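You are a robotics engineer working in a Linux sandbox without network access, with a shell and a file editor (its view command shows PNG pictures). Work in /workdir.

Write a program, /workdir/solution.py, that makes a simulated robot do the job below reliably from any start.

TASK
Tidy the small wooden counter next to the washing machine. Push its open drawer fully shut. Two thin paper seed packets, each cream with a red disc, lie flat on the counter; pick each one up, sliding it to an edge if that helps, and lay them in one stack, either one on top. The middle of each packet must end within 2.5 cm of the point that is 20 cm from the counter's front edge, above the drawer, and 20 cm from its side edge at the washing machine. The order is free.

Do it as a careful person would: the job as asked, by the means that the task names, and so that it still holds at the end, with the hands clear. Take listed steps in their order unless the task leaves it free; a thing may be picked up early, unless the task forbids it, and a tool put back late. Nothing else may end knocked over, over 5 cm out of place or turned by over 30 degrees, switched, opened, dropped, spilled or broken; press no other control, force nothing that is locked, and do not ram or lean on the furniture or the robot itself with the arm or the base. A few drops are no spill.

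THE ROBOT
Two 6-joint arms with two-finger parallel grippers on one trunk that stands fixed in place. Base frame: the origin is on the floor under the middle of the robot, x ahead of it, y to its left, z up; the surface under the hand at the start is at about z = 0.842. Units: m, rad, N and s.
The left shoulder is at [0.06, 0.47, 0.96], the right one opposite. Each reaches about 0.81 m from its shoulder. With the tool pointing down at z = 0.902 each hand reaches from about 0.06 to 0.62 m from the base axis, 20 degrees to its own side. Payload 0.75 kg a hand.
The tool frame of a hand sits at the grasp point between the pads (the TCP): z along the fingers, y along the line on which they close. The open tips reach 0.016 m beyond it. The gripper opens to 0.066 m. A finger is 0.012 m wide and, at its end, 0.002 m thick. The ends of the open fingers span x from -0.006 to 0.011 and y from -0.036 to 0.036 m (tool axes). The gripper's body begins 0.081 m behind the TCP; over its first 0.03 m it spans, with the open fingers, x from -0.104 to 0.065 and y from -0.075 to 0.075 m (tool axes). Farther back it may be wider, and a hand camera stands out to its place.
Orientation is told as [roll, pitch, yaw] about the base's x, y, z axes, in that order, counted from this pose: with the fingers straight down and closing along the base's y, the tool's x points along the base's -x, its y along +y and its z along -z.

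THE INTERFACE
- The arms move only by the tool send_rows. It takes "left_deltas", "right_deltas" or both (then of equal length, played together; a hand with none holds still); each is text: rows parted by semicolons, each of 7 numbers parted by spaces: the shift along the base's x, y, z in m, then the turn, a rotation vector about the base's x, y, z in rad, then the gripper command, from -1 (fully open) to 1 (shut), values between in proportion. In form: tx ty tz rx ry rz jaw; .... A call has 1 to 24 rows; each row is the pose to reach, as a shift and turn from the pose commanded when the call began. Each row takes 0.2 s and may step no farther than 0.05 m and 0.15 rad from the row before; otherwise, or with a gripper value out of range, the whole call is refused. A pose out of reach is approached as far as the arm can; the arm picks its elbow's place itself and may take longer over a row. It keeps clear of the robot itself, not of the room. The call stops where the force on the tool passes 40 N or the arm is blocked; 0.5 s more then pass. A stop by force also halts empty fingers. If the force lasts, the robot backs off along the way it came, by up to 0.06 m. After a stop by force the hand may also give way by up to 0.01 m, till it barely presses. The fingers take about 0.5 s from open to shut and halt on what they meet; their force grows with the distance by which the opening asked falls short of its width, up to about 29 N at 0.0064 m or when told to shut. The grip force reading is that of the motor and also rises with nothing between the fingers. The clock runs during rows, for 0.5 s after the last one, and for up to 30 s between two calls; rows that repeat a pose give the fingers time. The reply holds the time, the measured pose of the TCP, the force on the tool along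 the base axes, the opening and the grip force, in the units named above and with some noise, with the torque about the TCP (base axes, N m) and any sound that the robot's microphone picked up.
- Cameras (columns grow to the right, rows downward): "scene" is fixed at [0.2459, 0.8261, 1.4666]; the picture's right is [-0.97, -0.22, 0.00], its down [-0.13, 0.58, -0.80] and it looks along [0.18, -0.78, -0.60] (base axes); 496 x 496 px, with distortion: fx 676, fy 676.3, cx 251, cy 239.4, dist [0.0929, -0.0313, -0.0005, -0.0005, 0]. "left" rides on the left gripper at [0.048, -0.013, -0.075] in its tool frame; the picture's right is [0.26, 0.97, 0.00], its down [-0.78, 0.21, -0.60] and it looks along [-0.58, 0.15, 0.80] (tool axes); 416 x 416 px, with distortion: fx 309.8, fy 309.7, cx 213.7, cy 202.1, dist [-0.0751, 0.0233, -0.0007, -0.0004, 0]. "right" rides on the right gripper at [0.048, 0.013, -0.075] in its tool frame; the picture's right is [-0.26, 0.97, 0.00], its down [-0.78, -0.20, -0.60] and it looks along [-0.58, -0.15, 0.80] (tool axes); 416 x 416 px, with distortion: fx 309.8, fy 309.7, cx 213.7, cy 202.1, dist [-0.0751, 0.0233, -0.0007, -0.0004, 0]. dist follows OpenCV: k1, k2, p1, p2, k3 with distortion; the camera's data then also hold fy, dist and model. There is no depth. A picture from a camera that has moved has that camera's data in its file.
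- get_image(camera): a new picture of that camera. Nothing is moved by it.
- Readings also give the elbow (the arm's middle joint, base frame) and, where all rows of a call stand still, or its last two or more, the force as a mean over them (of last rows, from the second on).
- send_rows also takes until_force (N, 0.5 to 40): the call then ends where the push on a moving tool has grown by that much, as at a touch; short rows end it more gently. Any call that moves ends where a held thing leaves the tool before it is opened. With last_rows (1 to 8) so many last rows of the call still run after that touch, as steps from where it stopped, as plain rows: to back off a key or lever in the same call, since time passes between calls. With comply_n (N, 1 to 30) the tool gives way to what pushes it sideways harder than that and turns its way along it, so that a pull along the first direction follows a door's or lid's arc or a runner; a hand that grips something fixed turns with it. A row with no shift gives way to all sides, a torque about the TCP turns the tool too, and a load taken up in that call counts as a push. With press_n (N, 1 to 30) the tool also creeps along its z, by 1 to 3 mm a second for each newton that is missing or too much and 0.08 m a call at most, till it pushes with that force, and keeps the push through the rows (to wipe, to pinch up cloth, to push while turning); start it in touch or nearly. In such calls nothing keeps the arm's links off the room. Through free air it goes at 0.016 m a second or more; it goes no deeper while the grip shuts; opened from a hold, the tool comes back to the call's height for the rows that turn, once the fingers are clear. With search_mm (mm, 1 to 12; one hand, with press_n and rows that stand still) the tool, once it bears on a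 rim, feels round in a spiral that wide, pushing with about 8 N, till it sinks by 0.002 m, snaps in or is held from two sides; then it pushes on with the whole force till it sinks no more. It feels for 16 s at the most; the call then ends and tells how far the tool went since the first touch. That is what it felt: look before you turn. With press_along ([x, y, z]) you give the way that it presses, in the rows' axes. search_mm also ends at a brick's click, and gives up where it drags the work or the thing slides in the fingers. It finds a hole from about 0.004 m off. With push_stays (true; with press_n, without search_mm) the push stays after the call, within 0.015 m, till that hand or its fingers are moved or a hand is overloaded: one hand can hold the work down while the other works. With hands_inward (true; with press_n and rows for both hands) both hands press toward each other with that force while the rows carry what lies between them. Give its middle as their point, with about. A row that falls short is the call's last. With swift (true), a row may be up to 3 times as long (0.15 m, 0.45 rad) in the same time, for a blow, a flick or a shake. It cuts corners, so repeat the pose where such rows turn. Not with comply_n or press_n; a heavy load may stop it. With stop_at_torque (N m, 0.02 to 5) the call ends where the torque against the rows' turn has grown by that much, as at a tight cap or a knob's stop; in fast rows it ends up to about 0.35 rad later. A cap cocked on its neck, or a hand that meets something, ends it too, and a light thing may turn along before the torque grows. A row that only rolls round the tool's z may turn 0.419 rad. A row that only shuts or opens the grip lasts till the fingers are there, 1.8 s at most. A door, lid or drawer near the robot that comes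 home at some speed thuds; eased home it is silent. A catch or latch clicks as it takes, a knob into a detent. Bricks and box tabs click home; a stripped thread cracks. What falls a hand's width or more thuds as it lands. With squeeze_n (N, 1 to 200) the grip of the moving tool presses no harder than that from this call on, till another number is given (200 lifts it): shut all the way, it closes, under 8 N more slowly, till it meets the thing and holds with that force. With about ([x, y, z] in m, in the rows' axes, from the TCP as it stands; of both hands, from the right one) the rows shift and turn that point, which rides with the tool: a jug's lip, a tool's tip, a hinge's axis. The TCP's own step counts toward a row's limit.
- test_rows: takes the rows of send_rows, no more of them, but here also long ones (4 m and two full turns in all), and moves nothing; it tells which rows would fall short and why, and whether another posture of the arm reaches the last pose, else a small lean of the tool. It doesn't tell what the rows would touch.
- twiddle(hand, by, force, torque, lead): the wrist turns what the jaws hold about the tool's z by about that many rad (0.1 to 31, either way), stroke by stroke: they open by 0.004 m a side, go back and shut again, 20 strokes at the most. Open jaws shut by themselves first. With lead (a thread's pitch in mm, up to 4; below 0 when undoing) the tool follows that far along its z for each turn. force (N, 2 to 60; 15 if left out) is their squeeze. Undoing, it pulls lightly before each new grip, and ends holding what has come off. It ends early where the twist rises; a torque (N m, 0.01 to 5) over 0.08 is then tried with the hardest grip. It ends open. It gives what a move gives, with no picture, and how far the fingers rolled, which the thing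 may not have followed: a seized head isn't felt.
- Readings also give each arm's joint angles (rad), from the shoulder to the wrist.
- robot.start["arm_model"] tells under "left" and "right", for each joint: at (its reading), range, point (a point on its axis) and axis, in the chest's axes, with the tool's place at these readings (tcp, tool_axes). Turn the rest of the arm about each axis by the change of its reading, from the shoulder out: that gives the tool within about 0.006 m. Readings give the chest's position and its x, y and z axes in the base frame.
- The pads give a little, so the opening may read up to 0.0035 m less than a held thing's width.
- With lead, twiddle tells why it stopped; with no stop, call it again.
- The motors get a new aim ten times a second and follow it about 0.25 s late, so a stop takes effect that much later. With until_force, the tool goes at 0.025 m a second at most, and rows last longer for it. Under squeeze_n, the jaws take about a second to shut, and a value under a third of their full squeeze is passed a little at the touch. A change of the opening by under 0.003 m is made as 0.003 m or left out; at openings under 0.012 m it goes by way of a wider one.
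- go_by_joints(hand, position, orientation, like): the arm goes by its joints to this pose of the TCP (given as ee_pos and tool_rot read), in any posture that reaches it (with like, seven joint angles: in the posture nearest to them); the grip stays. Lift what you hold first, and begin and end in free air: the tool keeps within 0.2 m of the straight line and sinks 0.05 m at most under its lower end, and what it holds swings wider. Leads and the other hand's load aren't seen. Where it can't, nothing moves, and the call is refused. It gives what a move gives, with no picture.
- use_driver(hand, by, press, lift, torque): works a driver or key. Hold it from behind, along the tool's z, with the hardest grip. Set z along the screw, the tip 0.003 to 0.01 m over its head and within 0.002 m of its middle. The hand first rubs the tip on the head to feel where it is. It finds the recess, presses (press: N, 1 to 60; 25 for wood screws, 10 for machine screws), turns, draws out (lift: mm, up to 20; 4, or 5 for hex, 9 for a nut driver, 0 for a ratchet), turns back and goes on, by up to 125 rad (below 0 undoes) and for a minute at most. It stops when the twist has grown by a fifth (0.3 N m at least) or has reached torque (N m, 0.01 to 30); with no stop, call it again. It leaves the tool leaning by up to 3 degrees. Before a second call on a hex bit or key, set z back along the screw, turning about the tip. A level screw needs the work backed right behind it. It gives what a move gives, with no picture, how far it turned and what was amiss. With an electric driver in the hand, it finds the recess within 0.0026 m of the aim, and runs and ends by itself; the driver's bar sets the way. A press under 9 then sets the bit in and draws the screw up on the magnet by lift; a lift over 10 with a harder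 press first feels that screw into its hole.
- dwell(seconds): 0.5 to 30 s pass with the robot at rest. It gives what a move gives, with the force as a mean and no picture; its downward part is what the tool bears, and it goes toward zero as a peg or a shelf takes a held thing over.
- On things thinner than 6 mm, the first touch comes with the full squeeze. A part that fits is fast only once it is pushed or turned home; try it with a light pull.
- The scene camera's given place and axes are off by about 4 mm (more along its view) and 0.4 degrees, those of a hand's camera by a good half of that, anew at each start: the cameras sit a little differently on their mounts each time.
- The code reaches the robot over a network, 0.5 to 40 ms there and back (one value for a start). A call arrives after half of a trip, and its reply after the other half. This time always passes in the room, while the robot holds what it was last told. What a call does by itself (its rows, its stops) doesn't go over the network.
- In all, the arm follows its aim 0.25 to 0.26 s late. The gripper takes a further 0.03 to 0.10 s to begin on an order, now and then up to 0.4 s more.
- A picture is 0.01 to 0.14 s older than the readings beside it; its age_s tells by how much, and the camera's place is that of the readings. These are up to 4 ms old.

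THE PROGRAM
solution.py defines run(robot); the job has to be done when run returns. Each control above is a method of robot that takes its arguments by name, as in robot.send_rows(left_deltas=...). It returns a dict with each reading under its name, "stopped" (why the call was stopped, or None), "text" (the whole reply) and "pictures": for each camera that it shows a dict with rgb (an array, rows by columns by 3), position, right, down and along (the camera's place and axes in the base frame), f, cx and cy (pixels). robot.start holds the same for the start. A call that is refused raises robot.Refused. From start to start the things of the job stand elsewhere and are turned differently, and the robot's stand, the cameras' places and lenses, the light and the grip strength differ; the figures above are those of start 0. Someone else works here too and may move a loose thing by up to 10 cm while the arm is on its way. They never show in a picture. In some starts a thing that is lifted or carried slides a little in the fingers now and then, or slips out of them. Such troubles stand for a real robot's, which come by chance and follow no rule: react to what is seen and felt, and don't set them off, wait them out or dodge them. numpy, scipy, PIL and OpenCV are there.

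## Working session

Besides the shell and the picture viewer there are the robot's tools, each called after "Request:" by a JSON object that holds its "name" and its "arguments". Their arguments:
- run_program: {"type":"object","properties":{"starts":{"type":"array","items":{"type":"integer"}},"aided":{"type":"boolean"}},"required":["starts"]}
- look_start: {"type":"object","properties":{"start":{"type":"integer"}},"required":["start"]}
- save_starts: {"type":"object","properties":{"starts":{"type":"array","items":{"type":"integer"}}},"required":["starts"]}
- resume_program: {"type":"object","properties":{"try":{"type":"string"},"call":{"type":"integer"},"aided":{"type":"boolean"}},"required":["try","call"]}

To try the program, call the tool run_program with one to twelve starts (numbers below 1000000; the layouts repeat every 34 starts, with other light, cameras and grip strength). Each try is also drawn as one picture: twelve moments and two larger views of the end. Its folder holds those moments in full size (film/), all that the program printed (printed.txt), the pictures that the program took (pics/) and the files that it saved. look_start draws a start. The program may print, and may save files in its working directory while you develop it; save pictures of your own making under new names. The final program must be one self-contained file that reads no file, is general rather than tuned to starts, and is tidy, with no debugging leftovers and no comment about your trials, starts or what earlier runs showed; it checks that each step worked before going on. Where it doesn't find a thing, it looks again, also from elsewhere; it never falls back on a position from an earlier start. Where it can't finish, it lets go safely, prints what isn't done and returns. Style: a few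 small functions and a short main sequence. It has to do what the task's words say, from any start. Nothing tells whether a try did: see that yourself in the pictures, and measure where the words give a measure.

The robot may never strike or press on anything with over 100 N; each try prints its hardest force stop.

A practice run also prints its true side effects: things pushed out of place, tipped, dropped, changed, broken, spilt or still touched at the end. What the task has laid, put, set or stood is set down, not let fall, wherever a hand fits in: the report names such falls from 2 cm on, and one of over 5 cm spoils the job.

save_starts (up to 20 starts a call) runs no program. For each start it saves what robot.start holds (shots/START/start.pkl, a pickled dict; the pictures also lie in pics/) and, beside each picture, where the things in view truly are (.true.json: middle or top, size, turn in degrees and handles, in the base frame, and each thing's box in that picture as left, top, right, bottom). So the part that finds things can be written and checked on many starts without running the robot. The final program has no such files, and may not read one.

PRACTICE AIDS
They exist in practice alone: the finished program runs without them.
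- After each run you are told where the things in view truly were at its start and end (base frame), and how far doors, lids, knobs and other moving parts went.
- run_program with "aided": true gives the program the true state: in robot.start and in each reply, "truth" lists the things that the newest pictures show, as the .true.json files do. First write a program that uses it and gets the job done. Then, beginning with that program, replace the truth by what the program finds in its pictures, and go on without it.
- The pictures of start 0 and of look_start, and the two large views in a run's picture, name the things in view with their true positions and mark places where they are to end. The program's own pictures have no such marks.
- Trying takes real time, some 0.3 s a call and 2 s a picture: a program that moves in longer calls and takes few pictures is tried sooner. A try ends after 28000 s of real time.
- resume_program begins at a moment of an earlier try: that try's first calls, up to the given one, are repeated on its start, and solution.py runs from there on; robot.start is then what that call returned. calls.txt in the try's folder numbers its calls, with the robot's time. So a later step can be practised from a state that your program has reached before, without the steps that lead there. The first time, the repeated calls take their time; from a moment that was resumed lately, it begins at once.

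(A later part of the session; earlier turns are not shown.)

View /workdir/runs/019_start30/film.png

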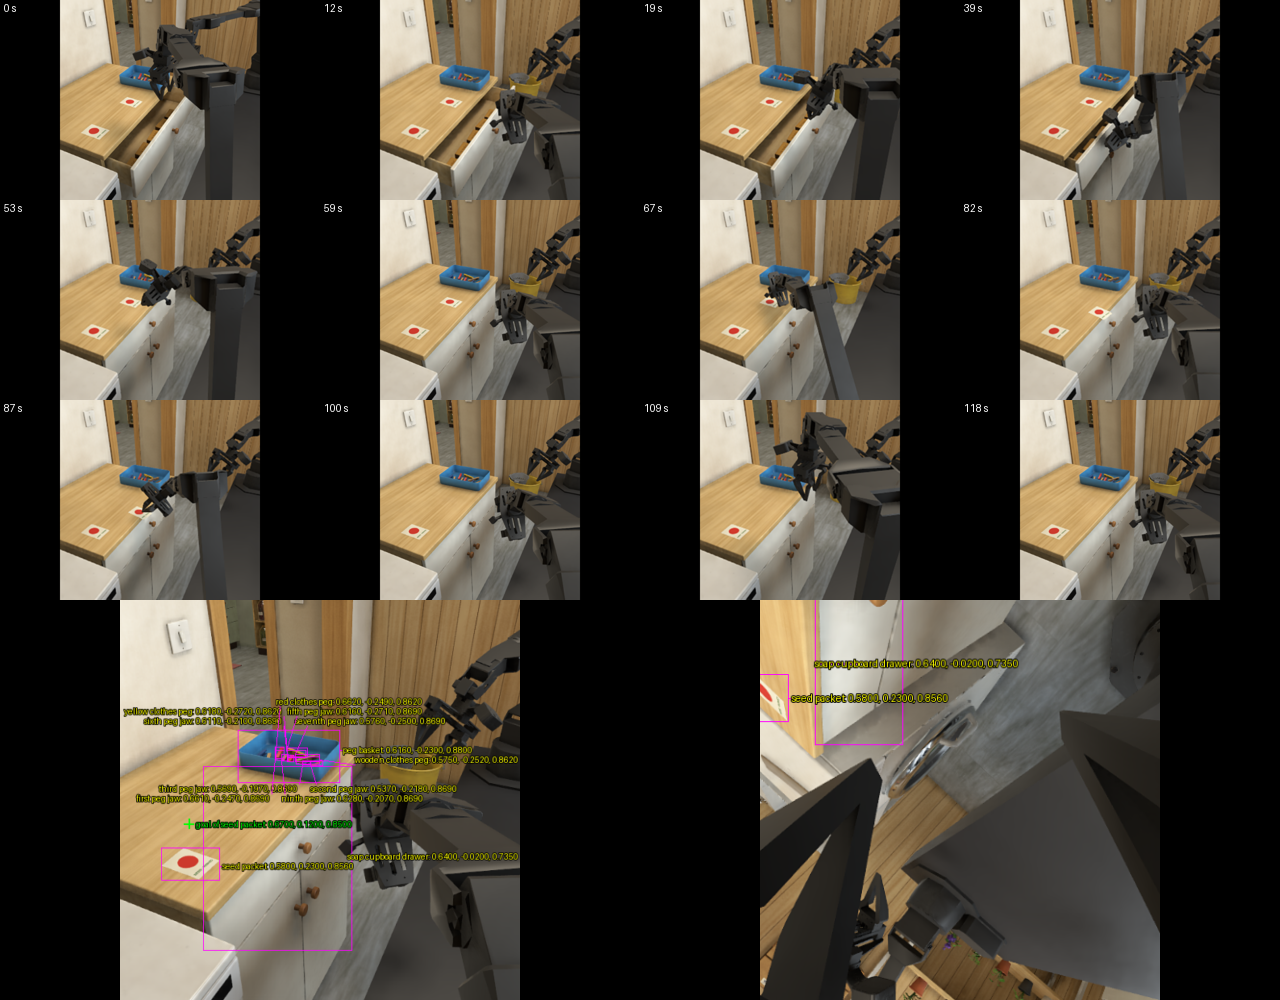

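```bash
cd /workdir && cat dev/act.py
```

```text
# ---------------------------------------------------------------- moving

def aim(heading, dip, roll=90):
    """Tool axes for fingers that point toward heading and dip below level (degrees).

    At a roll of 90 one finger is above the other, and the camera on their left."""
    heading, dip, roll = np.radians([heading, dip - 90, roll])
    return turn("z", heading) @ turn("y", dip) @ DOWN @ turn("z", roll)


class Arm:
    """One arm, moved in straight lines by the place of its shut fingertips."""

    def __init__(self, robot, side):
        self.robot, self.side = robot, side
        model = robot.start["arm_model"][side]
        self.zero, self.pivots, self.axes = (np.array(model[key])[JOINTS] for key in ("at", "point", "axis"))
        self.tool, self.jaw = np.array(model["tcp"]), OPEN
        self.slack = np.zeros(6)    # the way each joint last turned, from -1 to 1
        self.bias = np.zeros(3)     # from a place as the scene camera gives it to the same place in the readings
        self.sight = 0.003          # from a height as the hand's camera gives it to the same height in the readings
        self.read(robot.start)

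    def read(self, reply):
        self.rot = turn("xyz", reply[self.side + "_tool_rot"]) @ DOWN
        self.tip = reply[self.side + "_ee_pos"] + TIP * self.rot[:, 2]
        self.joints = np.array(reply[self.side + "_joint angles"])[JOINTS]
        self.holding = self.jaw == SHUT and PAPER / 2 < reply[self.side + "_opening"] < 4 * PAPER

    def look(self, camera):
        return View(self.robot.get_image(camera=camera)["pictures"][camera])

    def jacobian(self, joints):
        rot, shift, pivots, axes = np.eye(3), np.zeros(3), [], []
        for pivot, axis, angle in zip(self.pivots, self.axes, joints - self.zero):
            pivots.append(rot @ pivot + shift)
            axes.append(rot @ axis)
            step = Rotation.from_rotvec(axis * angle).as_matrix()
            rot, shift = rot @ step, shift + rot @ (pivot - step @ pivot)
        return np.vstack([np.cross(axes, rot @ self.tool + shift - pivots).T, np.transpose(axes)])

    def way_to(self, tip, rot):
        """Shift of the TCP and rotation vector from here to a pose."""
        return np.r_[tip - self.tip - TIP * (rot - self.rot)[:, 2], Rotation.from_matrix(rot @ self.rot.T).as_rotvec()]

    def rows_along(self, step, count, play):
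        """Rows of equal steps, with an extra one that takes up the play wherever a joint reverses."""
        rows, joints = [STILL], self.joints
        for _ in range(count):
            jacobian = self.jacobian(joints)
            change = np.linalg.solve(jacobian.T @ jacobian + 1e-4 * np.eye(6), jacobian.T @ step)
            slack = np.clip(self.slack + change / 0.001, -1, 1)
            if abs(slack - self.slack).max() > 0.3:
                rows.append(rows[-1] + jacobian @ (play * (slack - self.slack)))
                self.slack = slack
            rows.append(rows[-1] + step)
            joints = joints + change
        return rows[1:25]

    def send(self, rows, **options):
        """Play rows; False if the call was stopped."""
        text = "; ".join(" ".join(f"{value:.5f}" for value in (*row, self.jaw)) for row in rows)
        reply = self.robot.send_rows(**{self.side + "_deltas": text}, **options)
        self.read(reply)
        if reply["stopped"]:
            self.slack = np.zeros(6)
        return not reply["stopped"]

    def move(self, tip, rot, step=0.03, **options):
        """Go to a pose, by step metres a row; False if stopped on the way."""
        way = self.way_to(tip, rot)
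        count = max(np.linalg.norm(way[:3]) / step, np.linalg.norm(way[3:]) / min(10 * step, 0.12), 0.1)
        calls = int(np.ceil(count / 18))
        count, play = int(np.ceil(count / calls)), 0 if "press_n" in options else PLAY
        return all(self.send(self.rows_along(self.way_to(tip, rot) / (count * left), count, play), **options)
                   for left in range(calls, 0, -1))

    def reach(self, tip, rot, step=0.03, within=0.003):
        """Move, and correct what the soft joints leave over; False if stopped or still well short."""
        for _ in range(4):
            if not self.move(tip, rot, step):
                return False
            if np.linalg.norm(self.tip - tip) < within:
                break
        return np.linalg.norm(self.tip - tip) < 0.012

    def grip(self, jaw):
        self.jaw = jaw
        self.send([STILL] * 3)

    def let_go(self):
        """Part the fingers and draw them back from over and under a packet."""
        self.grip(AJAR)
        ahead = self.rot[:, 2] * [1, 1, 0]
        self.move(self.tip - 0.05 * ahead / np.linalg.norm(ahead) + 0.012 * UP, self.rot, 0.01)

    def park(self, place=PARKING[0]):
        """Rise clear of the counter and draw back out of the scene camera's way."""
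        x, y, heading, roll = np.r_[place, 90] * (1 if self.side == "left" else [1, -1, -1, -1])
        if self.tip[2] < TOP_Z + 0.07:
            self.move(np.r_[self.tip[:2], TOP_Z + 0.09], self.rot)
        self.jaw = OPEN
        self.move(np.array([x, y, TOP_Z + 0.11]), aim(heading, 52, roll), 0.04)


# ---------------------------------------------------------------- looking

def scene_views(arm):
    """Pictures from the scene camera, with the arm parked in one place and then in another."""
    for place in PARKING:
        arm.park(place)
        yield arm.look("scene")


def hand_views(arm):
    """Pictures from the hand's camera, from several places above the counter's front."""
    for y in (0.20, 0.12, 0.04):
        arm.move(np.array([0.28, y, TOP_Z + 0.22]), DOWN, 0.04)
        yield arm.look(arm.side)


def seek_front(views, drawer):
    """The first of these pictures that shows the front of the drawer or of the worktop, and that front."""
    for view in views:
        front = find_front(view, drawer)
        if front:
            return view, front
    raise Trouble(f"the {'drawer' if drawer else 'worktop'} is nowhere to be seen")


def survey(arm, stacked):
    """Both packets, the clearer one first. With stacked, one may lie hidden under the other."""
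    for view in scene_views(arm):
        packets = find_packets(view)
        if len(packets) == 1 and stacked:
            packets += [p for p in [packet_under(view, packets[0])] if apart(p.pos, packets[0].pos) < 0.06]
        if len(packets) == 2:
            return packets
    for view in hand_views(arm):
        for seen in find_packets(view, free=True):
            if all(apart(seen.pos - arm.bias, known.pos) > 0.07 for known in packets):
                packets.append(Packet(np.r_[seen.pos[:2], TOP_Z + PAPER], seen.rot, 0))
        if len(packets) >= 2:
            return packets[:2]
    raise Trouble("a seed packet is nowhere to be seen")


def locate(arm, packet, heading, dip, offset, tolerance):
    """Hover at an offset from a packet and return its middle as the hand's camera sees it.

    None if it is not where it was expected: then it has been moved, or the bias was wrong and is set anew."""
    expected, rot = packet.pos + arm.bias, aim(heading, dip)
    arm.move(expected + offset + 0.09 * UP, rot, 0.04)
    for height in (0.06, 0.10):
        arm.reach(expected + offset + height * UP, rot, within=0.008)
        seen = [p.pos for p in find_packets(arm.look(arm.side), free=True) if np.linalg.norm(p.pos - expected) < 0.07]
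        if seen:
            middle = min(seen, key=lambda pos: apart(pos, expected))
            if apart(middle, expected) < tolerance:
                return middle
            arm.bias[:2] = (middle - packet.pos)[:2]
            return None
    arm.bias[:2] = 0
    return None


# ---------------------------------------------------------------- the drawer

def push_drawer(arm, drawer):
    """Ease the drawer in with the shut fingertips until it goes no farther; returns where they got to."""
    inward = drawer.rot[:, 0]

    def pose(travel):
        tip = drawer.corner + drawer.rot @ [travel - 0.045, -0.17, -0.08]
        return tip, aim(np.degrees(yaw_of(drawer.rot)), np.interp(tip[0], [0.26, 0.38], [82, 45]), 0)

    arm.jaw = SHUT
    if arm.move(pose(0)[0] + 0.17 * UP, pose(0)[1]) and arm.move(*pose(0), 0.015):
        for travel in np.arange(0.034, 0.3, 0.034):
            if not arm.move(*pose(travel), 0.002):
                break
    home = arm.tip
    arm.move(home - 0.06 * inward + 0.02 * UP, arm.rot, 0.015)
    arm.move(np.r_[arm.tip[:2], TOP_Z + 0.11], arm.rot)
    return home


def shut_drawer(arm):
    """Shut the drawer, till touch and picture both put its front at the worktop's; returns the worktop's frame."""
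    _, drawer = seek_front(chain(scene_views(arm), hand_views(arm)), True)
    for _ in range(3):
        home = push_drawer(arm, drawer)
        view, counter = seek_front(scene_views(arm), False)
        _, drawer = seek_front(chain([view], scene_views(arm), hand_views(arm)), True)
        felt, seen = depth_and_side(counter, home)[0], depth_and_side(counter, drawer.corner)[0]
        if abs(felt) < 0.04 and abs(seen) < 0.03:
            arm.bias[0] = felt - 0.005
            return counter
    raise Trouble("the drawer does not go home")


# ---------------------------------------------------------------- the packets

def slide(arm, packet, target, spin=0.0, grab=0 * UP):
    """Press the shut fingertips on a packet, at grab from its middle, and slide it to target, turning it by spin."""
    x, y, _ = packet.pos + arm.bias + grab - arm.pivots[0]
    heading = max(np.degrees(np.arctan2(y, x)), np.interp(np.hypot(x, y), [0.58, 0.70, 0.76], [0, -32, -42]))
    rot = aim(heading, np.interp(np.hypot(x, y), [0.66, 0.76], [50, 40]))
    middle = locate(arm, packet, heading, 45, grab - 0.02 * turn("z", np.radians(heading))[:, 0], 0.008)
    if middle is None:
        return
    arm.jaw = SHUT
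    if arm.move(middle + grab + 0.033 * UP, rot, 0.015) and arm.reach(middle + grab + 0.011 * UP, rot, 0.008, 0.005):
        arm.send([STILL] * 12, **PRESS)
        shift = target + turn("z", spin) @ grab - packet.pos - grab
        end = arm.tip + shift * (1 - 0.004 / np.linalg.norm(shift))     # the springy arm goes on as it lifts off
        rot = turn("z", spin) @ arm.rot
        for _ in range(3):
            if not arm.move(np.r_[end[:2], arm.tip[2]], rot, 0.006, **PRESS) or apart(arm.tip, end) < 0.002:
                break
        arm.bias, arm.sight = np.r_[middle[:2], arm.tip[2]] - packet.pos, arm.tip[2] - middle[2]
        arm.slack[1] = 1
    arm.move(arm.tip + 0.03 * UP, arm.rot, 0.008)


def pick_up(arm, packet, counter):
    """Pinch a packet by the end that overhangs the front edge; True if the fingers hold it."""
    heading = yaw_of(counter.rot) + skew(packet, counter)
    along, rot = turn("z", heading)[:, 0], aim(np.degrees(heading), 25)
    middle = locate(arm, packet, np.degrees(heading), 25, -0.05 * along, 0.02)
    if middle is None:
        return False
    bite = middle - BITE * along + (0.008 + arm.sight) * UP
    before = bite - 0.036 * along
    if arm.move(before + 0.035 * UP, rot, 0.015) and arm.reach(before, rot, 0.01) and arm.reach(bite, rot, 0.006):
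        arm.grip(SHUT)
    if not arm.holding:
        arm.grip(OPEN)
        arm.move(before, rot, 0.01)
    return arm.holding


def lay_down(arm, goal, counter):
    """Carry the held packet low over the worktop, tilt its far end down at the goal, and let go."""
    along, heading = counter.rot[:, 0], np.degrees(yaw_of(counter.rot))
    rest = goal + arm.bias - (BITE + 0.004) * along
    if (arm.move(arm.tip + 0.035 * along + 0.042 * UP, aim(heading, 24), 0.01) and arm.holding
            and arm.move(rest + 0.008 * along + 0.056 * UP, aim(heading, 24), 0.02) and arm.holding):
        arm.reach(rest + 0.022 * UP, aim(heading, 42), 0.006)
    arm.let_go()


def grab_for(arm, packet, other):
    """Where to press a packet, from its middle: near the rim if it overlaps the other or lies far off."""
    if apart(packet.pos, other.pos) < 0.065:
        toward = packet.pos - other.pos
    elif apart(packet.pos + arm.bias, arm.pivots[0]) > REACH:
        toward = arm.pivots[0] - packet.pos
    else:
        return 0 * UP
    local = (toward @ packet.rot)[:2]
    return packet.rot[:, :2] @ np.clip(0.07 * local / np.linalg.norm(local), 0.012 - HALF, HALF - 0.012)


def advance(arm, packet, other, counter):
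    """Take a loose packet one step on: round the other, into the open, over the edge, or up and to the goal.

    True if it was picked up."""
    (depth, side), (other_depth, other_side) = (depth_and_side(counter, p.pos) for p in (packet, other))
    grab, spin = grab_for(arm, packet, other), np.clip(-skew(packet, counter), -0.6, 0.6)
    ready = packet.support and not grab.any() and abs(spin) < 0.4 and depth < 0.13
    if ready and depth < BRINK + 0.008:
        if not pick_up(arm, packet, counter):
            return False
        lay_down(arm, on_counter(counter, *GOAL), counter)
        return True
    if other_depth < depth - 0.02 and abs(side - other_side) < 0.085:
        stop = depth - 0.02, other_side + np.copysign(0.105, side - other_side)
    else:
        stop = BRINK if ready else 0.08, np.clip(side, *LANE)
    slide(arm, packet, on_counter(counter, *stop), spin, grab)
    return False


def stack_packets(arm, counter):
    """Look and take one step at a time, until a look shows one stack at the goal."""
    goal, lifts = on_counter(counter, *GOAL), 0
    for _ in range(24):
        top, under = survey(arm, lifts >= 2)
        near, far = sorted((top, under), key=lambda p: apart(p.pos, goal))
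        spread, middle = apart(top.pos, under.pos), (top.pos + under.pos) / 2
        if lifts and spread < 0.02:
            if apart(middle, goal) < 0.01:
                return
            slide(arm, top, top.pos + goal - middle)
        elif spread < 0.065 and not under.support:
            lifts += advance(arm, top, under, counter)
        elif lifts and apart(near.pos, goal) < 0.03:
            if apart(near.pos, goal) > 0.01 and spread > 0.11:
                slide(arm, near, goal)
            else:
                lifts += advance(arm, far, near, counter)
        elif depth_and_side(counter, far.pos)[0] < 0.03:
            lifts += advance(arm, far, near, counter)
        else:
            lifts += advance(arm, near, far, counter)
    raise Trouble("the packets do not come to lie in one stack at the goal")


def run(robot):
    arm, undone = Arm(robot, "left"), "shutting the drawer and stacking the seed packets"
    try:
        Arm(robot, "right").park()
        counter = shut_drawer(arm)
        undone = "stacking the seed packets"
        stack_packets(arm, counter)
        print("Done: the drawer is shut and the seed packets lie stacked at the goal.")
    except (Trouble, robot.Refused) as trouble:
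        print(f"Not done: {undone} ({trouble}).")
        if arm.holding:
            arm.let_go()
        arm.park()
```

```bash
cd /workdir && cat dev/vis.py
```

```text
"""Push the counter's drawer shut and stack the two seed packets on its worktop.

The scene camera gives the places of things relative to the counter; the hand's camera and the
fingertips' touch tie those to the arm's readings. Each packet is slid until one end overhangs the
front edge, pinched there and laid at the goal. After every step the counter is looked over afresh,
and the next step is chosen from what is seen.
"""
from collections import namedtuple
from itertools import chain

import cv2
import numpy as np
from scipy.ndimage import gaussian_filter1d
from scipy.optimize import least_squares
from scipy.spatial.transform import Rotation

# The furniture and the packets (m).
TOP_Z = 0.855                       # worktop height
SLAB = 0.020                        # thickness of the worktop
PANEL_TOP = 0.030                   # top of the drawer's front panel, below the worktop
PANEL = 0.018                       # thickness of that panel
HALF = np.array([0.045, 0.030])     # half length and width of a packet
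PAPER = 0.0012                      # its thickness
DISC = np.array([0.0202, 0.0180])   # half axes of the printed disc
DISC_AT = 0.0072                    # the disc's middle, along the packet from its middle

# The job (m). Depth counts from the counter's front edge, side leftward from its edge at the washing machine.
GOAL = (0.20, -0.20)                # depth and side of the stack
BRINK = 0.013                       # depth of a packet's middle when its end overhangs for the pinch
LANE = (-0.27, -0.14)               # the stretch of the front edge where the hand has room to pinch
BITE = 0.019                        # from a held packet's middle to the fingertips
REACH = 0.73                        # how far from the shoulder the fingertips press with ease

# The robot.
UP, STILL = np.array([0.0, 0.0, 1.0]), np.zeros(6)
DOWN = np.diag([-1.0, 1.0, -1.0])   # tool axes with the fingers straight down
TIP = 0.016                         # fingertips beyond the TCP
OPEN, AJAR, SHUT = -1.0, 0.0, 1.0
JOINTS = [0, 1, 3, 4, 5, 6]         # the readings that belong to moving joints
PLAY = np.array([3, 16, 9, 4, 3, 4]) / 1000     # how far friction makes each joint trail its command (rad)
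PARKING = [(0.24, 0.19, -50), (0.16, 0.12, -72)]    # x, y and heading of the left hand out of the scene camera's way
PRESS = dict(press_n=4, press_along=[0, 0, -1])

Packet = namedtuple("Packet", "pos rot support")    # support: share of its outline that was seen; 0 if only a guess
Front = namedtuple("Front", "corner rot")


class Trouble(Exception):
    """The job cannot go on."""


def turn(axis, angle):
    return Rotation.from_euler(axis, angle).as_matrix()


def yaw_of(rot):
    return np.arctan2(rot[1, 0], rot[0, 0])


def apart(a, b):
    return np.linalg.norm((a - b)[:2])


def on_counter(counter, depth, side):
    return counter.corner + counter.rot @ [depth, side, PAPER]


def depth_and_side(counter, pos):
    return ((pos - counter.corner) @ counter.rot)[:2]


def skew(packet, counter):
    """Angle from the counter's depth to the packet's length, either end first."""
    return (yaw_of(counter.rot.T @ packet.rot) + np.pi / 2) % np.pi - np.pi / 2


# ---------------------------------------------------------------- seeing

class View:
    """One picture with its camera model."""

    def __init__(self, pic):
        self.rgb = np.asarray(pic["rgb"], np.float32) + 1
        self.origin = np.array(pic["position"], float)
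        self.axes = np.array([pic["right"], pic["down"], pic["along"]], float)
        self.focal = np.array([pic["f"], pic.get("fy", pic["f"])])
        self.centre = np.array([pic["cx"], pic["cy"]])
        self.dist = np.array(pic.get("dist", np.zeros(5)), float)

    def colours(self, points):
        """Colours seen at a 2-D array of points; black outside the picture."""
        local = (points - self.origin) @ self.axes.T
        x, y = np.moveaxis(np.clip(local[..., :2] / np.maximum(local[..., 2:], 1e-6), -1.5, 1.5), -1, 0)
        k1, k2, p1, p2, k3 = self.dist
        r = x * x + y * y
        gain = 1 + r * (k1 + r * (k2 + r * k3))
        u = (x * gain + 2 * p1 * x * y + p2 * (r + 2 * x * x)) * self.focal[0] + self.centre[0]
        v = (y * gain + 2 * p2 * x * y + p1 * (r + 2 * y * y)) * self.focal[1] + self.centre[1]
        return cv2.remap(self.rgb, u.astype(np.float32), v.astype(np.float32), cv2.INTER_LINEAR,
                         borderValue=(1, 1, 1))

    def patch(self, origin, rot, xs, ys):
        """The picture rectified onto a grid in the x-y plane of a frame."""
        return self.colours(origin + xs[:, None, None] * rot[:, 0] + ys[None, :, None] * rot[:, 1])

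    def on_top(self, pixels):
        """Where the rays through these pixels meet the worktop's plane."""
        flat = ((np.asarray(pixels, float) - self.centre) / self.focal).reshape(-1, 1, 2)
        flat = cv2.undistortPoints(flat, np.eye(3), self.dist).reshape(-1, 2)
        rays = np.c_[flat, np.ones(len(flat))] @ self.axes
        return self.origin + rays * ((TOP_Z + PAPER - self.origin[2]) / np.minimum(rays[:, 2:], -1e-6))


def blueness(rgb):
    return rgb[..., 2] / rgb[..., 0]


def greenness(rgb):
    return rgb[..., 1] / rgb[..., 0]


def is_red(rgb):
    return (greenness(rgb) < 0.52) & (rgb[..., 2] > 0.6 * rgb[..., 1]) & (rgb[..., 0] > 60)


def red_discs(view):
    """Middles of the red patches that could be a packet's disc."""
    found = []
    for contour in cv2.findContours(is_red(view.rgb).astype(np.uint8), cv2.RETR_EXTERNAL, cv2.CHAIN_APPROX_NONE)[0]:
        rim = np.clip(view.on_top(contour.reshape(-1, 2))[:, :2], -9, 9).astype(np.float32)
        middle, radius = cv2.minEnclosingCircle(rim)
        if 0.012 < radius < 0.035 and cv2.contourArea(rim) > 0.3 * np.pi * radius ** 2:
            found.append(np.r_[middle, TOP_Z + PAPER])
    return found


def packet_outline():
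    """Points on a packet's rim and disc, their outward normals, and which lie on the disc."""
    rim = [([u, s * HALF[1], 0], [0, s, 0]) for s in (1, -1) for u in np.linspace(-0.04, 0.04, 21)]
    rim += [([s * HALF[0], v, 0], [s, 0, 0]) for s in (1, -1) for v in np.linspace(-0.025, 0.025, 14)]
    spokes = [turn("z", a)[:, 0] for a in np.radians(np.arange(0, 360, 10))]
    disc = [([DISC_AT, 0, 0] + np.r_[DISC, 0] * d, d) for d in spokes]
    points, normals = np.array(rim + disc).transpose(1, 0, 2)
    return points, normals, np.arange(len(points)) >= len(rim)


POINTS, NORMALS, ON_DISC = packet_outline()


def rough_packet(view, disc):
    """The likeliest yaw of the paper round a disc, and the blueness of paper and wood there."""
    grid = np.linspace(-0.08, 0.08, 81)
    rgb = view.patch(disc, np.eye(3), grid, grid)
    x, y = np.meshgrid(grid, grid, indexing="ij")
    blue, away = blueness(rgb), np.hypot(x, y)
    lit = (rgb[..., 0] > 0.45 * rgb[40, 40, 0]) & (greenness(rgb) > 0.62)
    if min((lit & (away < 0.032)).sum(), (lit & (away > 0.055)).sum()) < 30:
        return None
    paper, wood = np.median(blue[lit & (away < 0.032)]), np.percentile(blue[lit & (away > 0.055)], 20)
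    if paper < wood + 0.12:
        return None
    likeness = lit * (np.clip((blue - wood) / (paper - wood), 0, 1) - 0.5)

    def cover(a):
        u, v = x * np.cos(a) + y * np.sin(a), y * np.cos(a) - x * np.sin(a)
        return likeness[(abs(u + DISC_AT) < HALF[0]) & (abs(v) < HALF[1])].sum()

    return max(np.radians(np.arange(0, 360, 4)), key=cover), paper, wood


def outline_edges(view, pos, rot, reach, paper, wood):
    """Which outline points have their colour step within reach, and where those steps are."""
    steps = np.linspace(-reach, reach, 41)
    rgb = view.colours((POINTS[:, None] + NORMALS[:, None] * steps[:, None]) @ rot.T + pos)
    inner, outer = rgb[:, :4].mean(1), rgb[:, -4:].mean(1)
    rim = (abs(blueness(inner) - paper) < 0.4 * (paper - wood)) & (abs(blueness(outer) - wood) < 0.45 * (paper - wood))
    good = np.where(ON_DISC, is_red(inner) & (greenness(outer) > 0.8), rim & (inner[:, 2] > outer[:, 2]))
    good &= rgb[..., 0].min(1) > np.maximum(30, 0.45 * rgb[..., 0].max(1))
    which = np.flatnonzero(good)
    level = np.where(ON_DISC[:, None], rgb[..., 1], rgb[..., 2])[which]
    start, end = level[:, :4].mean(1, keepdims=True), level[:, -4:].mean(1, keepdims=True)
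    share = np.clip(((level - end) / (start - end) - 0.5) * 3 + 0.5, 0, 1)
    offset = (share.mean(1) - 0.5) * 41 * (steps[1] - steps[0])
    return which, (POINTS[which] + NORMALS[which] * offset[:, None]) @ rot.T + pos


def fit_packet(view, disc, yaw, paper, wood, free):
    """Fit the packet's outline. With free, its height and tilt too, which absorb a hand camera's errors."""
    def pose(x):
        z, roll, pitch = x[3:] if free else (0, 0, 0)
        return np.r_[x[:2], disc[2] + z], turn("xy", [roll, pitch]) @ turn("z", x[2])

    def misfit(x, which, seen):
        pos, rot = pose(x)
        eye, rays = (view.origin - pos) @ rot, (seen - view.origin) @ rot
        drop = PAPER * (~ON_DISC[which] & (((eye - POINTS[which]) * NORMALS[which]).sum(1) > 0))
        hit = eye - rays * ((eye[2] + drop) / rays[:, 2])[:, None]
        off_disc = (np.linalg.norm((hit[:, :2] - [DISC_AT, 0]) / DISC, axis=1) - 1) * DISC.mean()
        off_rim = ((hit - POINTS[which]) * NORMALS[which]).sum(1)
        return np.r_[np.where(ON_DISC[which], off_disc, off_rim) / 0.0005, x[4:] / 0.06]

    x = np.r_[(disc - turn("z", yaw)[:, 0] * DISC_AT)[:2], yaw, [0, 0, 0] if free else []]
    for reach in (0.010, 0.008, 0.006, 0.005):
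        which, seen = outline_edges(view, *pose(x), reach, paper, wood)
        if min(ON_DISC[which].sum(), (~ON_DISC[which]).sum()) < 8:
            return None
        fit = least_squares(misfit, x, args=(which, seen), loss="soft_l1", x_scale="jac", max_nfev=15)
        x = fit.x
    return Packet(*pose(x), np.sum(abs(fit.fun[:len(which)]) < 2.5) / len(POINTS))


def lettering(view, packet):
    """How much darker the band with the lettering is than the paper beside it: tells the two ends apart."""
    red = view.patch(packet.pos, packet.rot, np.array([-0.032, -0.030, -0.028, -0.020]), np.linspace(-0.02, 0.02, 21))[..., 0]
    shown = red[3] > 0.6 * red[3].max()
    return np.clip(1 - red[:3, shown].mean() / red[3, shown].mean(), 0, 0.2)


def find_packets(view, free=False):
    """The two packets at most that a picture shows, the clearer one first."""
    found = []
    for disc in red_discs(view):
        rough = rough_packet(view, disc)
        if rough:
            fits = [fit_packet(view, disc, rough[0] + flip, *rough[1:], free) for flip in (0, np.pi)]
            best = max(filter(None, fits), key=lambda p: p.support + 2 * lettering(view, p), default=None)
            if best and best.support > 0.35:
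                found.append(best)
    return sorted(found, key=lambda p: -p.support)[:2]


def packet_under(view, top):
    """The packet that top hides: the middle of all the paper that shows lies halfway between the two."""
    grid = np.linspace(-0.1, 0.1, 201)
    rgb = view.patch(top.pos, np.eye(3), grid, grid)
    blue, core = blueness(rgb), np.hypot(*np.meshgrid(grid, grid)) < HALF[1]
    paper, wood = np.median(blue[core & ~is_red(rgb)]), np.median(blue)
    covered = core | is_red(rgb) | (blue > (paper + wood) / 2)
    outlines = cv2.findContours(covered.astype(np.uint8), cv2.RETR_EXTERNAL, cv2.CHAIN_APPROX_NONE)[0]
    area = cv2.moments(max(outlines, key=lambda outline: cv2.pointPolygonTest(outline, (100, 100), False)))
    middle = np.interp([area["m01"] / area["m00"], area["m10"] / area["m00"]], np.arange(len(grid)), grid)
    return Packet(top.pos + 2 * np.r_[middle, 0], top.rot, 0)


def wood_edge(view, origin, yaw, sideways, wood, shade):
    """Going from origin along yaw: how clearly the wood ends in a straight line, and how far off.

    With shade, wood in shadow counts as beyond the edge."""
    ahead = np.arange(0, 0.6, 0.001)
    rgb = view.patch(origin, turn("z", yaw), ahead, sideways)
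    inner, outer = rgb[:-8], rgb[8:]
    step = 2 * (blueness(outer) - blueness(inner)) + shade * np.log(inner[..., 0] / outer[..., 0])
    valid = (blueness(inner) < blueness(wood) + 0.15) & (inner[..., 0] > wood[0] * (0.65 if shade else 0.1))
    valid &= outer[..., 0] > (10 if shade else 0.6 * wood[0])
    score = gaussian_filter1d((np.tanh(np.maximum(step, 0)) * valid).mean(1), 1.5)
    return score.max(), ahead[score.argmax() + 4]


def find_front(view, drawer):
    """Frame at the corner of the worktop by the washing machine, or of the open drawer's front; x points inward."""
    rgb = view.patch(TOP_Z * UP, np.eye(3), np.arange(0.5, 0.8, 0.005), np.arange(-0.1, 0.3, 0.005))
    woody = (blueness(rgb) < 0.7) & (greenness(rgb) > 0.65) & (rgb[..., 0] > 60)
    if woody.mean() < 0.2:
        return None
    wood, inside = np.median(rgb[woody], axis=0), np.array([0.75, 0.05, TOP_Z - drawer * PANEL_TOP])
    clear_front, distance, yaw = max((*wood_edge(view, inside, np.pi + a, np.arange(-0.35, 0.35, 0.007), wood, not drawer), a)
                                     for a in np.radians(np.arange(-12, 12.1, 0.5)))
    rot = turn("z", yaw)
    eye = (view.origin - inside) @ rot + [distance, 0, 0]
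    distance += PANEL if drawer else SLAB * min(eye[0], 0) / eye[2]    # from in front, the slab's lower edge shows
    front = np.r_[(inside - distance * rot[:, 0])[:2], TOP_Z]
    clear_side, distance = wood_edge(view, front, yaw + np.pi / 2, -np.arange(0.02, 0.38, 0.004) - 0.1 * drawer, wood, True)
    return Front(front + distance * rot[:, 1], rot) if min(clear_front, clear_side) > 0.05 else None
```

```bash
cd /workdir && cat dev/dbg.py dev/scen.py dev/mkx.py mk.sh dev/sum.py
```

```text
# ---- development hooks
import pickle, sys, traceback
np.set_printoptions(precision=4, suppress=True, linewidth=250)
_LOG, _N, _C = [], [0], {}
def note(*a):
    _LOG.append(" ".join(str(x) for x in a))
def _who():
    return ">".join(f"{f.name}:{f.lineno}" for f in traceback.extract_stack()[:-2] if f.name not in ("move", "reach", "<genexpr>", "send", "run", "<module>", "_run", "wrapped") and "solution" in f.filename)[-30:]
class _Spy:
    def __init__(s, robot):
        s.robot, s.start, s.Refused = robot, robot.start, robot.Refused
    def send_rows(s, **kw):
        r = s.robot.send_rows(**kw); _N[0] += 1
        side = "left" if "left_deltas" in kw else "right"
        rows = kw[side + "_deltas"].split(";")
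        R = turn("xyz", r[side + "_tool_rot"]) @ DOWN; z = R[:, 2]; tip = r[side + "_ee_pos"] + TIP * z
        heard = [l for l in r["text"].split("\n") if l.startswith("heard")]
        note(f"{_N[0]:3d} {r['time']:6.1f} {side[0]} {_who():30s} n={len(rows):2d} tip={tip} h={np.degrees(np.arctan2(z[1], z[0])):.0f} d={np.degrees(np.arcsin(-z[2])):.0f}",
             f"F={np.round(r[side + '_contact_force']).astype(int)} o={r[side + '_opening']} g={r[side + '_gripper_force']:.0f} q={np.round(r[side + '_joint angles'], 2)[[3, 4, 5]]}", *heard, (r["stopped"] or "")[:150])
        return r
    def get_image(s, camera):
        r = s.robot.get_image(camera=camera); _N[0] += 1
        t = r.get("truth") or []
        t = t["things"] if isinstance(t, dict) else t
        note(f"{_N[0]:3d} image {camera}", *[f"{x['centre']} z={[c[2] for c in x['own_corners']]} open={x.get('lies_open')}" for x in t if x["name"] == "seed packet"])
        return r
def _wrap(name, tell):
    f = globals()[name]
    def wrapped(*a, **k):
        out = f(*a, **k); tell(out, *a, **k); return out
    globals()[name] = wrapped
_mm = lambda v: np.round(np.asarray(v) * 1000).astype(int).tolist()
def _pk(p):
    c = _C.get("counter")
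    return _mm(depth_and_side(c, p.pos)) + [round(np.degrees(skew(p, c))), round(float(p.support), 2)] if c else p.pos
_wrap("find_packets", lambda out, *a, **k: note("    found", *[f"{p.pos} yaw={np.degrees(yaw_of(p.rot)):.0f} s={p.support:.2f}" for p in out]))
_wrap("shut_drawer", lambda out, arm: (_C.update(counter=out), note("counter", out.corner, round(np.degrees(yaw_of(out.rot)), 1), "bias", _mm(arm.bias))))
_wrap("survey", lambda out, arm, stacked: note("survey", f"@{_N[0]}", *map(_pk, out)))
_wrap("locate", lambda out, arm, packet, *a: note("bias", "RELOOK" if out is None else _mm(out - packet.pos), "now", _mm(arm.bias)))
_wrap("slide", lambda out, arm, packet, target, spin=0, grab=0 * UP: note("note slide to", _mm(depth_and_side(_C["counter"], target)), "spin", round(np.degrees(spin)), "grab", _mm(grab), "bias", _mm(arm.bias), "sight", _mm(arm.sight)))
_wrap("pick_up", lambda out, *a: note("note pick", out))
_run = run
def run(robot):
    try:
        _run(_Spy(robot))
    finally:
        open("log.txt", "w").write("\n".join(_LOG) + "\n")
def _scen(robot):
    v = np.r_[robot.start["right_ee_pos"], robot.start["left_ee_pos"]]
    return min(_T.items(), key=lambda kv: np.linalg.norm(v - kv[0]))[1]
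def _put(arm, counter, frm, to, spin=0, rim=False):
    for _ in range(4):
        p = min(survey(arm, False), key=lambda p: apart(p.pos, on_counter(counter, *frm)))
        g = 0 * UP
        if rim:
            l = ((arm.pivots[0] - p.pos) @ p.rot)[:2]; g = p.rot[:, :2] @ np.clip(0.07 * l / np.linalg.norm(l), 0.012 - HALF, HALF - 0.012)
        slide(arm, p, on_counter(counter, *to), np.radians(spin), g)
        if arm.jaw == SHUT: break
    note("note ^^ staged")
_stack, _lay, _fpk, _ff, _run0 = stack_packets, lay_down, find_packets, find_front, _run
_S = {"lays": 0}
P1, P2 = (0.11, -0.09), (0.10, -0.33)
def stack_packets(arm, counter):
    s = _S["s"]
    if s == "far": _put(arm, counter, P2, (0.15, -0.36), 0); _put(arm, counter, (0.15, -0.36), (0.18, -0.385), 0, True)
    if s == "rot":
        _put(arm, counter, P1, (0.12, -0.11), 40); _put(arm, counter, (0.12, -0.11), (0.10, -0.12), 40); _put(arm, counter, P2, (0.09, -0.30), 50)
    if s == "rot2":
        _put(arm, counter, P1, (0.06, -0.11), -40); _put(arm, counter, P2, (0.07, -0.25), -30); _put(arm, counter, (0.07, -0.25), (0.08, -0.26), -35)
    if s == "edges": _put(arm, counter, P1, (0.17, -0.04), 0); _put(arm, counter, P2, (0.048, -0.40), 0)
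    if s == "neargoal": _put(arm, counter, P1, (0.17, -0.165), 0); _put(arm, counter, P2, (0.155, -0.255), 0)
    _stack(arm, counter)
def lay_down(arm, goal, counter):
    s = _S["s"]; _S["lays"] += 1; n = _S["lays"]
    along, heading = counter.rot[:, 0], np.degrees(yaw_of(counter.rot))
    drop = {("slip", 1): 0.0, ("slip", 3): 0.75, ("slip2", 1): 0.5, ("slip2", 3): 0.88, ("slip3", 2): 0.6}.get((s, n))
    if drop is not None:
        rest = goal + arm.bias - (BITE + 0.004) * along
        arm.move(arm.tip + 0.035 * along + 0.042 * UP, aim(heading, 24), 0.01)
        if drop: arm.move(arm.tip + drop * (rest + 0.008 * along + 0.056 * UP - arm.tip), aim(heading, 24), 0.02)
        arm.let_go(); note("note ^^ dropped"); return
    off = {("off", 1): [0.015, -0.012, 0], ("off", 2): [0, 0.03, 0], ("off2", 2): [0.024, -0.004, 0], ("behind", 1): [0, 0, 0]}.get((s, n), 0 * UP)
    _lay(arm, goal + off, counter)
    if s == "behind" and n == 1:
        _put(arm, counter, P2, (BRINK, -0.27), 3); _put(arm, counter, GOAL, (0.285, -0.19), 0, True)
def find_packets(view, free=False):
    out = _fpk(view, free)
    if _S["s"] == "blind" and not free:
        out = [p for p in out if depth_and_side(_C["counter"], p.pos)[1] > -0.31]
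    if _S["s"] == "gone":
        out = [p for p in out if depth_and_side(_C["counter"], p.pos)[1] > -0.25]
    return out
def find_front(view, drawer):
    if _S["s"] == "blind" and view.origin[2] > 1.3 and _N[0] < 10: return None
    return _ff(view, drawer)
def _run(robot):
    _S["s"] = _scen(robot); note("counter scenario", _S["s"]); _run0(robot)
import pickle,sys
# usage: mkx.py start:scenario ...  -> dev/x9.py
T={tuple(round(float(v),2) for v in pickle.load(open(f'/workdir/shots/{a.split(":")[0]}/start.pkl','rb'))['right_ee_pos'])+tuple(round(float(v),2) for v in pickle.load(open(f'/workdir/shots/{a.split(":")[0]}/start.pkl','rb'))['left_ee_pos']):a.split(':')[1] for a in sys.argv[1:]}
open('/workdir/dev/x9.py','w').write(f"_T={T!r}\n"+open('/workdir/dev/scen.py').read())
#!/bin/bash
cd /workdir; cat dev/vis.py dev/act.py dev/dbg.py "$@" > solution.py; python3 -m py_compile solution.py
import sys,glob,re
# usage: sum.py run [starts] -> compact story of each start
for f in sorted(glob.glob(f'/workdir/runs/{sys.argv[1]}_start*/log.txt'),key=lambda f:int(re.search(r'start(\d+)',f).group(1))):
    if len(sys.argv)>2 and re.search(r'start(\d+)',f).group(1) not in sys.argv[2:]: continue
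    print('\n==',f.split('/')[-2],open(f.replace('log.txt','printed.txt')).read().strip()[:150],end='')
    for l in open(f):
        l=l.rstrip().replace('np.float64','').replace(', ',' ')
        if l.startswith(('survey','counter')): print('\n ',l[:200].replace('survey ',''),end='')
        elif l.startswith('bias RELOOK'): print(' |',l[5:],end='')
        elif l.startswith('note'): print(' |',l[5:].replace(' grab [0 0 0]',''),end='')
        elif 'stopped' in l and 'push_drawer' not in l: print(' |',re.sub(r' +',' ',re.sub(r' q=\[[^]]*\]','',l))[:200],end='')
print()
```

```bash
cd /workdir && python3 dev/sum.py 019 30 && grep -n "" runs/019_start30/log.txt | cut -c1-230 | sed -n 30,140p
```

```text
== 019_start30 Not done: stacking the seed packets (a seed packet is nowhere to be seen).
  counter scenario far
  counter [0.4643 0.319  0.855 ] 0.0 bias [12 0 0]
  @22 [109 -90 -1 0.99] [100 -330 -3 0.99] | slide to [150 -360] spin 0 bias [8 4 -1] sight 4 | ^^ staged
  @35 [109 -90 -1 1.0] [17 -274 -10 0.82] |  42 93.8 l packets:665>_put:657>slide:494 n=18 tip=[0.4792 0.0509 0.7885] h=1 d=51 F=[ 6 -11 -2] o=0.0 g=17 stopped in row 11 (left hand): the force on the tool passed its limit at 40 N (the readings  | slide to [180 -385] spin 0 grab [-29 24 0] bias [9 8 -68] sight -60 | ^^ staged |  44 96.9 l y:408>scene_views:386>park:376 n= 5 tip=[0.4722 0.0492 0.8215] h=5 d=55 F=[ 4 -8 1] o=0.0 g=18 stopped in row 4 (left hand): the force on the tool passed its limit at 40 N (the readings are
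30:    found [ 0.5717 -0.0071  0.8512] yaw=-1 s=0.76
31:bias [8, 4, -5] now [12, 0, 0]
32: 26   66.6 l packets:665>_put:657>slide:488 n= 5 tip=[ 0.5715 -0.0079  0.8861] h=-33 d=45 F=[-16  15   2] o=0.0 g=17 q=[ 1.   -0.3   0.56] 
33: 27   68.0 l packets:665>_put:657>slide:488 n= 4 tip=[ 0.5726 -0.0056  0.8596] h=-33 d=46 F=[ 2 -3  6] o=0.0 g=17 q=[ 1.03 -0.33  0.51] 
34: 28   70.9 l packets:665>_put:657>slide:489 n=12 tip=[ 0.5744 -0.0071  0.8554] h=-33 d=45 F=[-3  2  8] o=0.0 g=17 q=[ 1.03 -0.36  0.48] 
35: 29   73.7 l packets:665>_put:657>slide:494 n=11 tip=[ 0.6183 -0.0364  0.8555] h=-33 d=44 F=[-16  14   8] o=0.0 g=17 q=[ 0.37 -0.21  0.78] 
36: 30   74.4 l packets:665>_put:657>slide:494 n= 1 tip=[ 0.6194 -0.0366  0.8553] h=-33 d=44 F=[ 12 -15  11] o=0.0 g=17 q=[ 0.38 -0.21  0.77] 
37: 31   75.1 l packets:665>_put:657>slide:494 n= 1 tip=[ 0.6187 -0.0352  0.8554] h=-33 d=45 F=[ 4 -8  9] o=0.0 g=17 q=[ 0.36 -0.2   0.8 ] 
38: 32   76.9 l packets:665>_put:657>slide:498 n= 6 tip=[ 0.6185 -0.0267  0.8554] h=-32 d=47 F=[-4  4  0] o=0.0 g=18 q=[ 0.31 -0.18  0.87] 
39:note slide to [150, -360] spin 0 grab [0, 0, 0] bias [8, 4, -1] sight 4
40:note ^^ staged
41: 33   77.6 l y:408>scene_views:386>park:376 n= 5 tip=[ 0.6182 -0.0265  0.8554] h=-32 d=47 F=[-5  4 -1] o=0.0 g=17 q=[ 0.3  -0.18  0.87] 
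42: 34   81.7 l y:408>scene_views:386>park:378 n=17 tip=[0.2415 0.1834 0.9803] h=-50 d=52 F=[ 8 -9 -1] o=0.0659 g=0 q=[ 2.37 -0.26  0.56] 
43: 35 image scene [0.58, 0.23, 0.856] z=[0.855, 0.855, 0.855, 0.855] open=1.0 [0.487, 0.046, 0.855] z=[0.855, 0.855, 0.852, 0.852] open=1.0
44:    found [0.573  0.2287 0.8562] yaw=-1 s=1.00 [0.4816 0.0447 0.8562] yaw=-10 s=0.82
45:survey @35 [109, -90, -1, 1.0] [17, -274, -10, 0.82]
46: 36   84.5 l >_put:657>slide:484>locate:428 n=11 tip=[0.436  0.0736 0.9423] h=0 d=46 F=[-7 14 -2] o=0.0659 g=0 q=[ 1.53 -0.85  0.95] 
47: 37   85.5 l >_put:657>slide:484>locate:430 n= 2 tip=[0.4418 0.0736 0.9145] h=1 d=45 F=[ 0 -3  5] o=0.0659 g=0 q=[ 1.55 -0.91  0.9 ] 
48: 38 image left [0.58, 0.23, 0.856] z=[0.855, 0.855, 0.855, 0.855] open=1.0 [0.487, 0.046, 0.855] z=[0.855, 0.855, 0.852, 0.852] open=1.0
49:    found [0.4909 0.0531 0.8487] yaw=-8 s=0.83
50:bias [9, 8, -8] now [8, 4, -1]
51: 39   86.9 l packets:665>_put:657>slide:488 n= 4 tip=[0.4623 0.0758 0.8824] h=-0 d=50 F=[-10  11   2] o=0.0 g=18 q=[ 1.5  -0.81  0.83] 
52: 40   88.2 l packets:665>_put:657>slide:488 n= 4 tip=[0.4604 0.0775 0.8581] h=0 d=50 F=[ 0 -2  5] o=0.0 g=17 q=[ 1.52 -0.84  0.8 ] 
53: 41   91.2 l packets:665>_put:657>slide:489 n=12 tip=[0.4615 0.0788 0.822 ] h=0 d=50 F=[ 0 -3  5] o=0.0 g=18 q=[ 1.55 -0.92  0.74] 
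54: 42   93.8 l packets:665>_put:657>slide:494 n=18 tip=[0.4792 0.0509 0.7885] h=1 d=51 F=[  6 -11  -2] o=0.0 g=17 q=[ 1.34 -0.84  0.78] stopped in row 11 (left hand): the force on the tool passed its limit at 40 N (the readings a
55: 43   95.7 l packets:665>_put:657>slide:498 n= 7 tip=[0.4769 0.0487 0.8088] h=2 d=53 F=[ -1  -1 -16] o=0.0 g=17 q=[ 1.32 -0.78  0.82] 
56:note slide to [180, -385] spin 0 grab [-29, 24, 0] bias [9, 8, -68] sight -60
57:note ^^ staged
58: 44   96.9 l y:408>scene_views:386>park:376 n= 5 tip=[0.4722 0.0492 0.8215] h=5 d=55 F=[ 4 -8  1] o=0.0 g=18 q=[ 1.26 -0.7   0.92] stopped in row 4 (left hand): the force on the tool passed its limit at 40 N (the readings are f
59: 45   99.9 l y:408>scene_views:386>park:378 n=12 tip=[0.2459 0.1868 0.977 ] h=-51 d=52 F=[  7 -10  -2] o=0.066 g=0 q=[ 2.38 -0.21  0.55] 
60: 46 image scene [0.58, 0.23, 0.856] z=[0.855, 0.855, 0.855, 0.855] open=1.0 [0.405, 0.003, 0.001] z=[0.002, 0.001, 0.002, 0.001] open=1.0
61:    found [0.573  0.2287 0.8562] yaw=-1 s=0.99
62: 47  101.7 l y:408>scene_views:386>park:378 n= 6 tip=[0.1577 0.1204 0.963 ] h=-73 d=52 F=[-2 10  0] o=0.066 g=0 q=[ 2.34 -0.07  0.47] 
63: 48 image scene [0.58, 0.23, 0.856] z=[0.855, 0.855, 0.855, 0.855] open=1.0 [0.405, 0.003, 0.001] z=[0.002, 0.001, 0.002, 0.001] open=1.0
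64:    found [0.573  0.2287 0.8562] yaw=-1 s=1.00
65: 49  105.7 l :564>survey:414>hand_views:393 n=17 tip=[0.2236 0.1592 1.0175] h=-29 d=65 F=[-4 11 -5] o=0.066 g=0 q=[ 1.99 -0.33  1.1 ] 
66: 50  108.6 l :564>survey:414>hand_views:393 n=12 tip=[0.2813 0.199  1.0761] h=61 d=89 F=[-8 10 -9] o=0.066 g=0 q=[ 1.49 -0.01  1.68] 
67: 51 image left [0.58, 0.23, 0.856] z=[0.855, 0.855, 0.855, 0.855] open=1.0 [0.405, 0.003, 0.001] z=[0.002, 0.001, 0.002, 0.001] open=1.0
68:    found [0.5693 0.2269 0.8448] yaw=-1 s=1.00
69: 52  109.9 l :564>survey:414>hand_views:393 n= 3 tip=[0.2798 0.1218 1.0751] h=136 d=90 F=[-8 14 -9] o=0.066 g=0 q=[1.21 0.   1.74] 
70: 53 image left [0.58, 0.23, 0.856] z=[0.855, 0.855, 0.855, 0.855] open=1.0 [0.405, 0.003, 0.001] z=[0.002, 0.001, 0.002, 0.001] open=1.0
71:    found [0.5715 0.2281 0.8426] yaw=-1 s=1.00
72: 54  111.7 l :564>survey:414>hand_views:393 n= 6 tip=[0.2818 0.0384 1.0733] h=45 d=90 F=[-10  21 -12] o=0.066 g=0 q=[ 0.7  -0.    1.91] 
73: 55 image left [0.58, 0.23, 0.856] z=[0.855, 0.855, 0.855, 0.855] open=1.0 [0.405, 0.003, 0.001] z=[0.002, 0.001, 0.002, 0.001] open=1.0
74:    found [0.5749 0.229  0.8413] yaw=-1 s=1.00
75: 56  114.8 l park:378                       n=12 tip=[0.2617 0.117  1.0204] h=-15 d=69 F=[  6 -14   4] o=0.066 g=0 q=[ 1.7  -0.32  1.23] 
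76: 57  117.9 l park:378                       n=13 tip=[0.238  0.1939 0.9709] h=-53 d=53 F=[  5 -12   2] o=0.066 g=0 q=[ 2.41 -0.14  0.55] 
```

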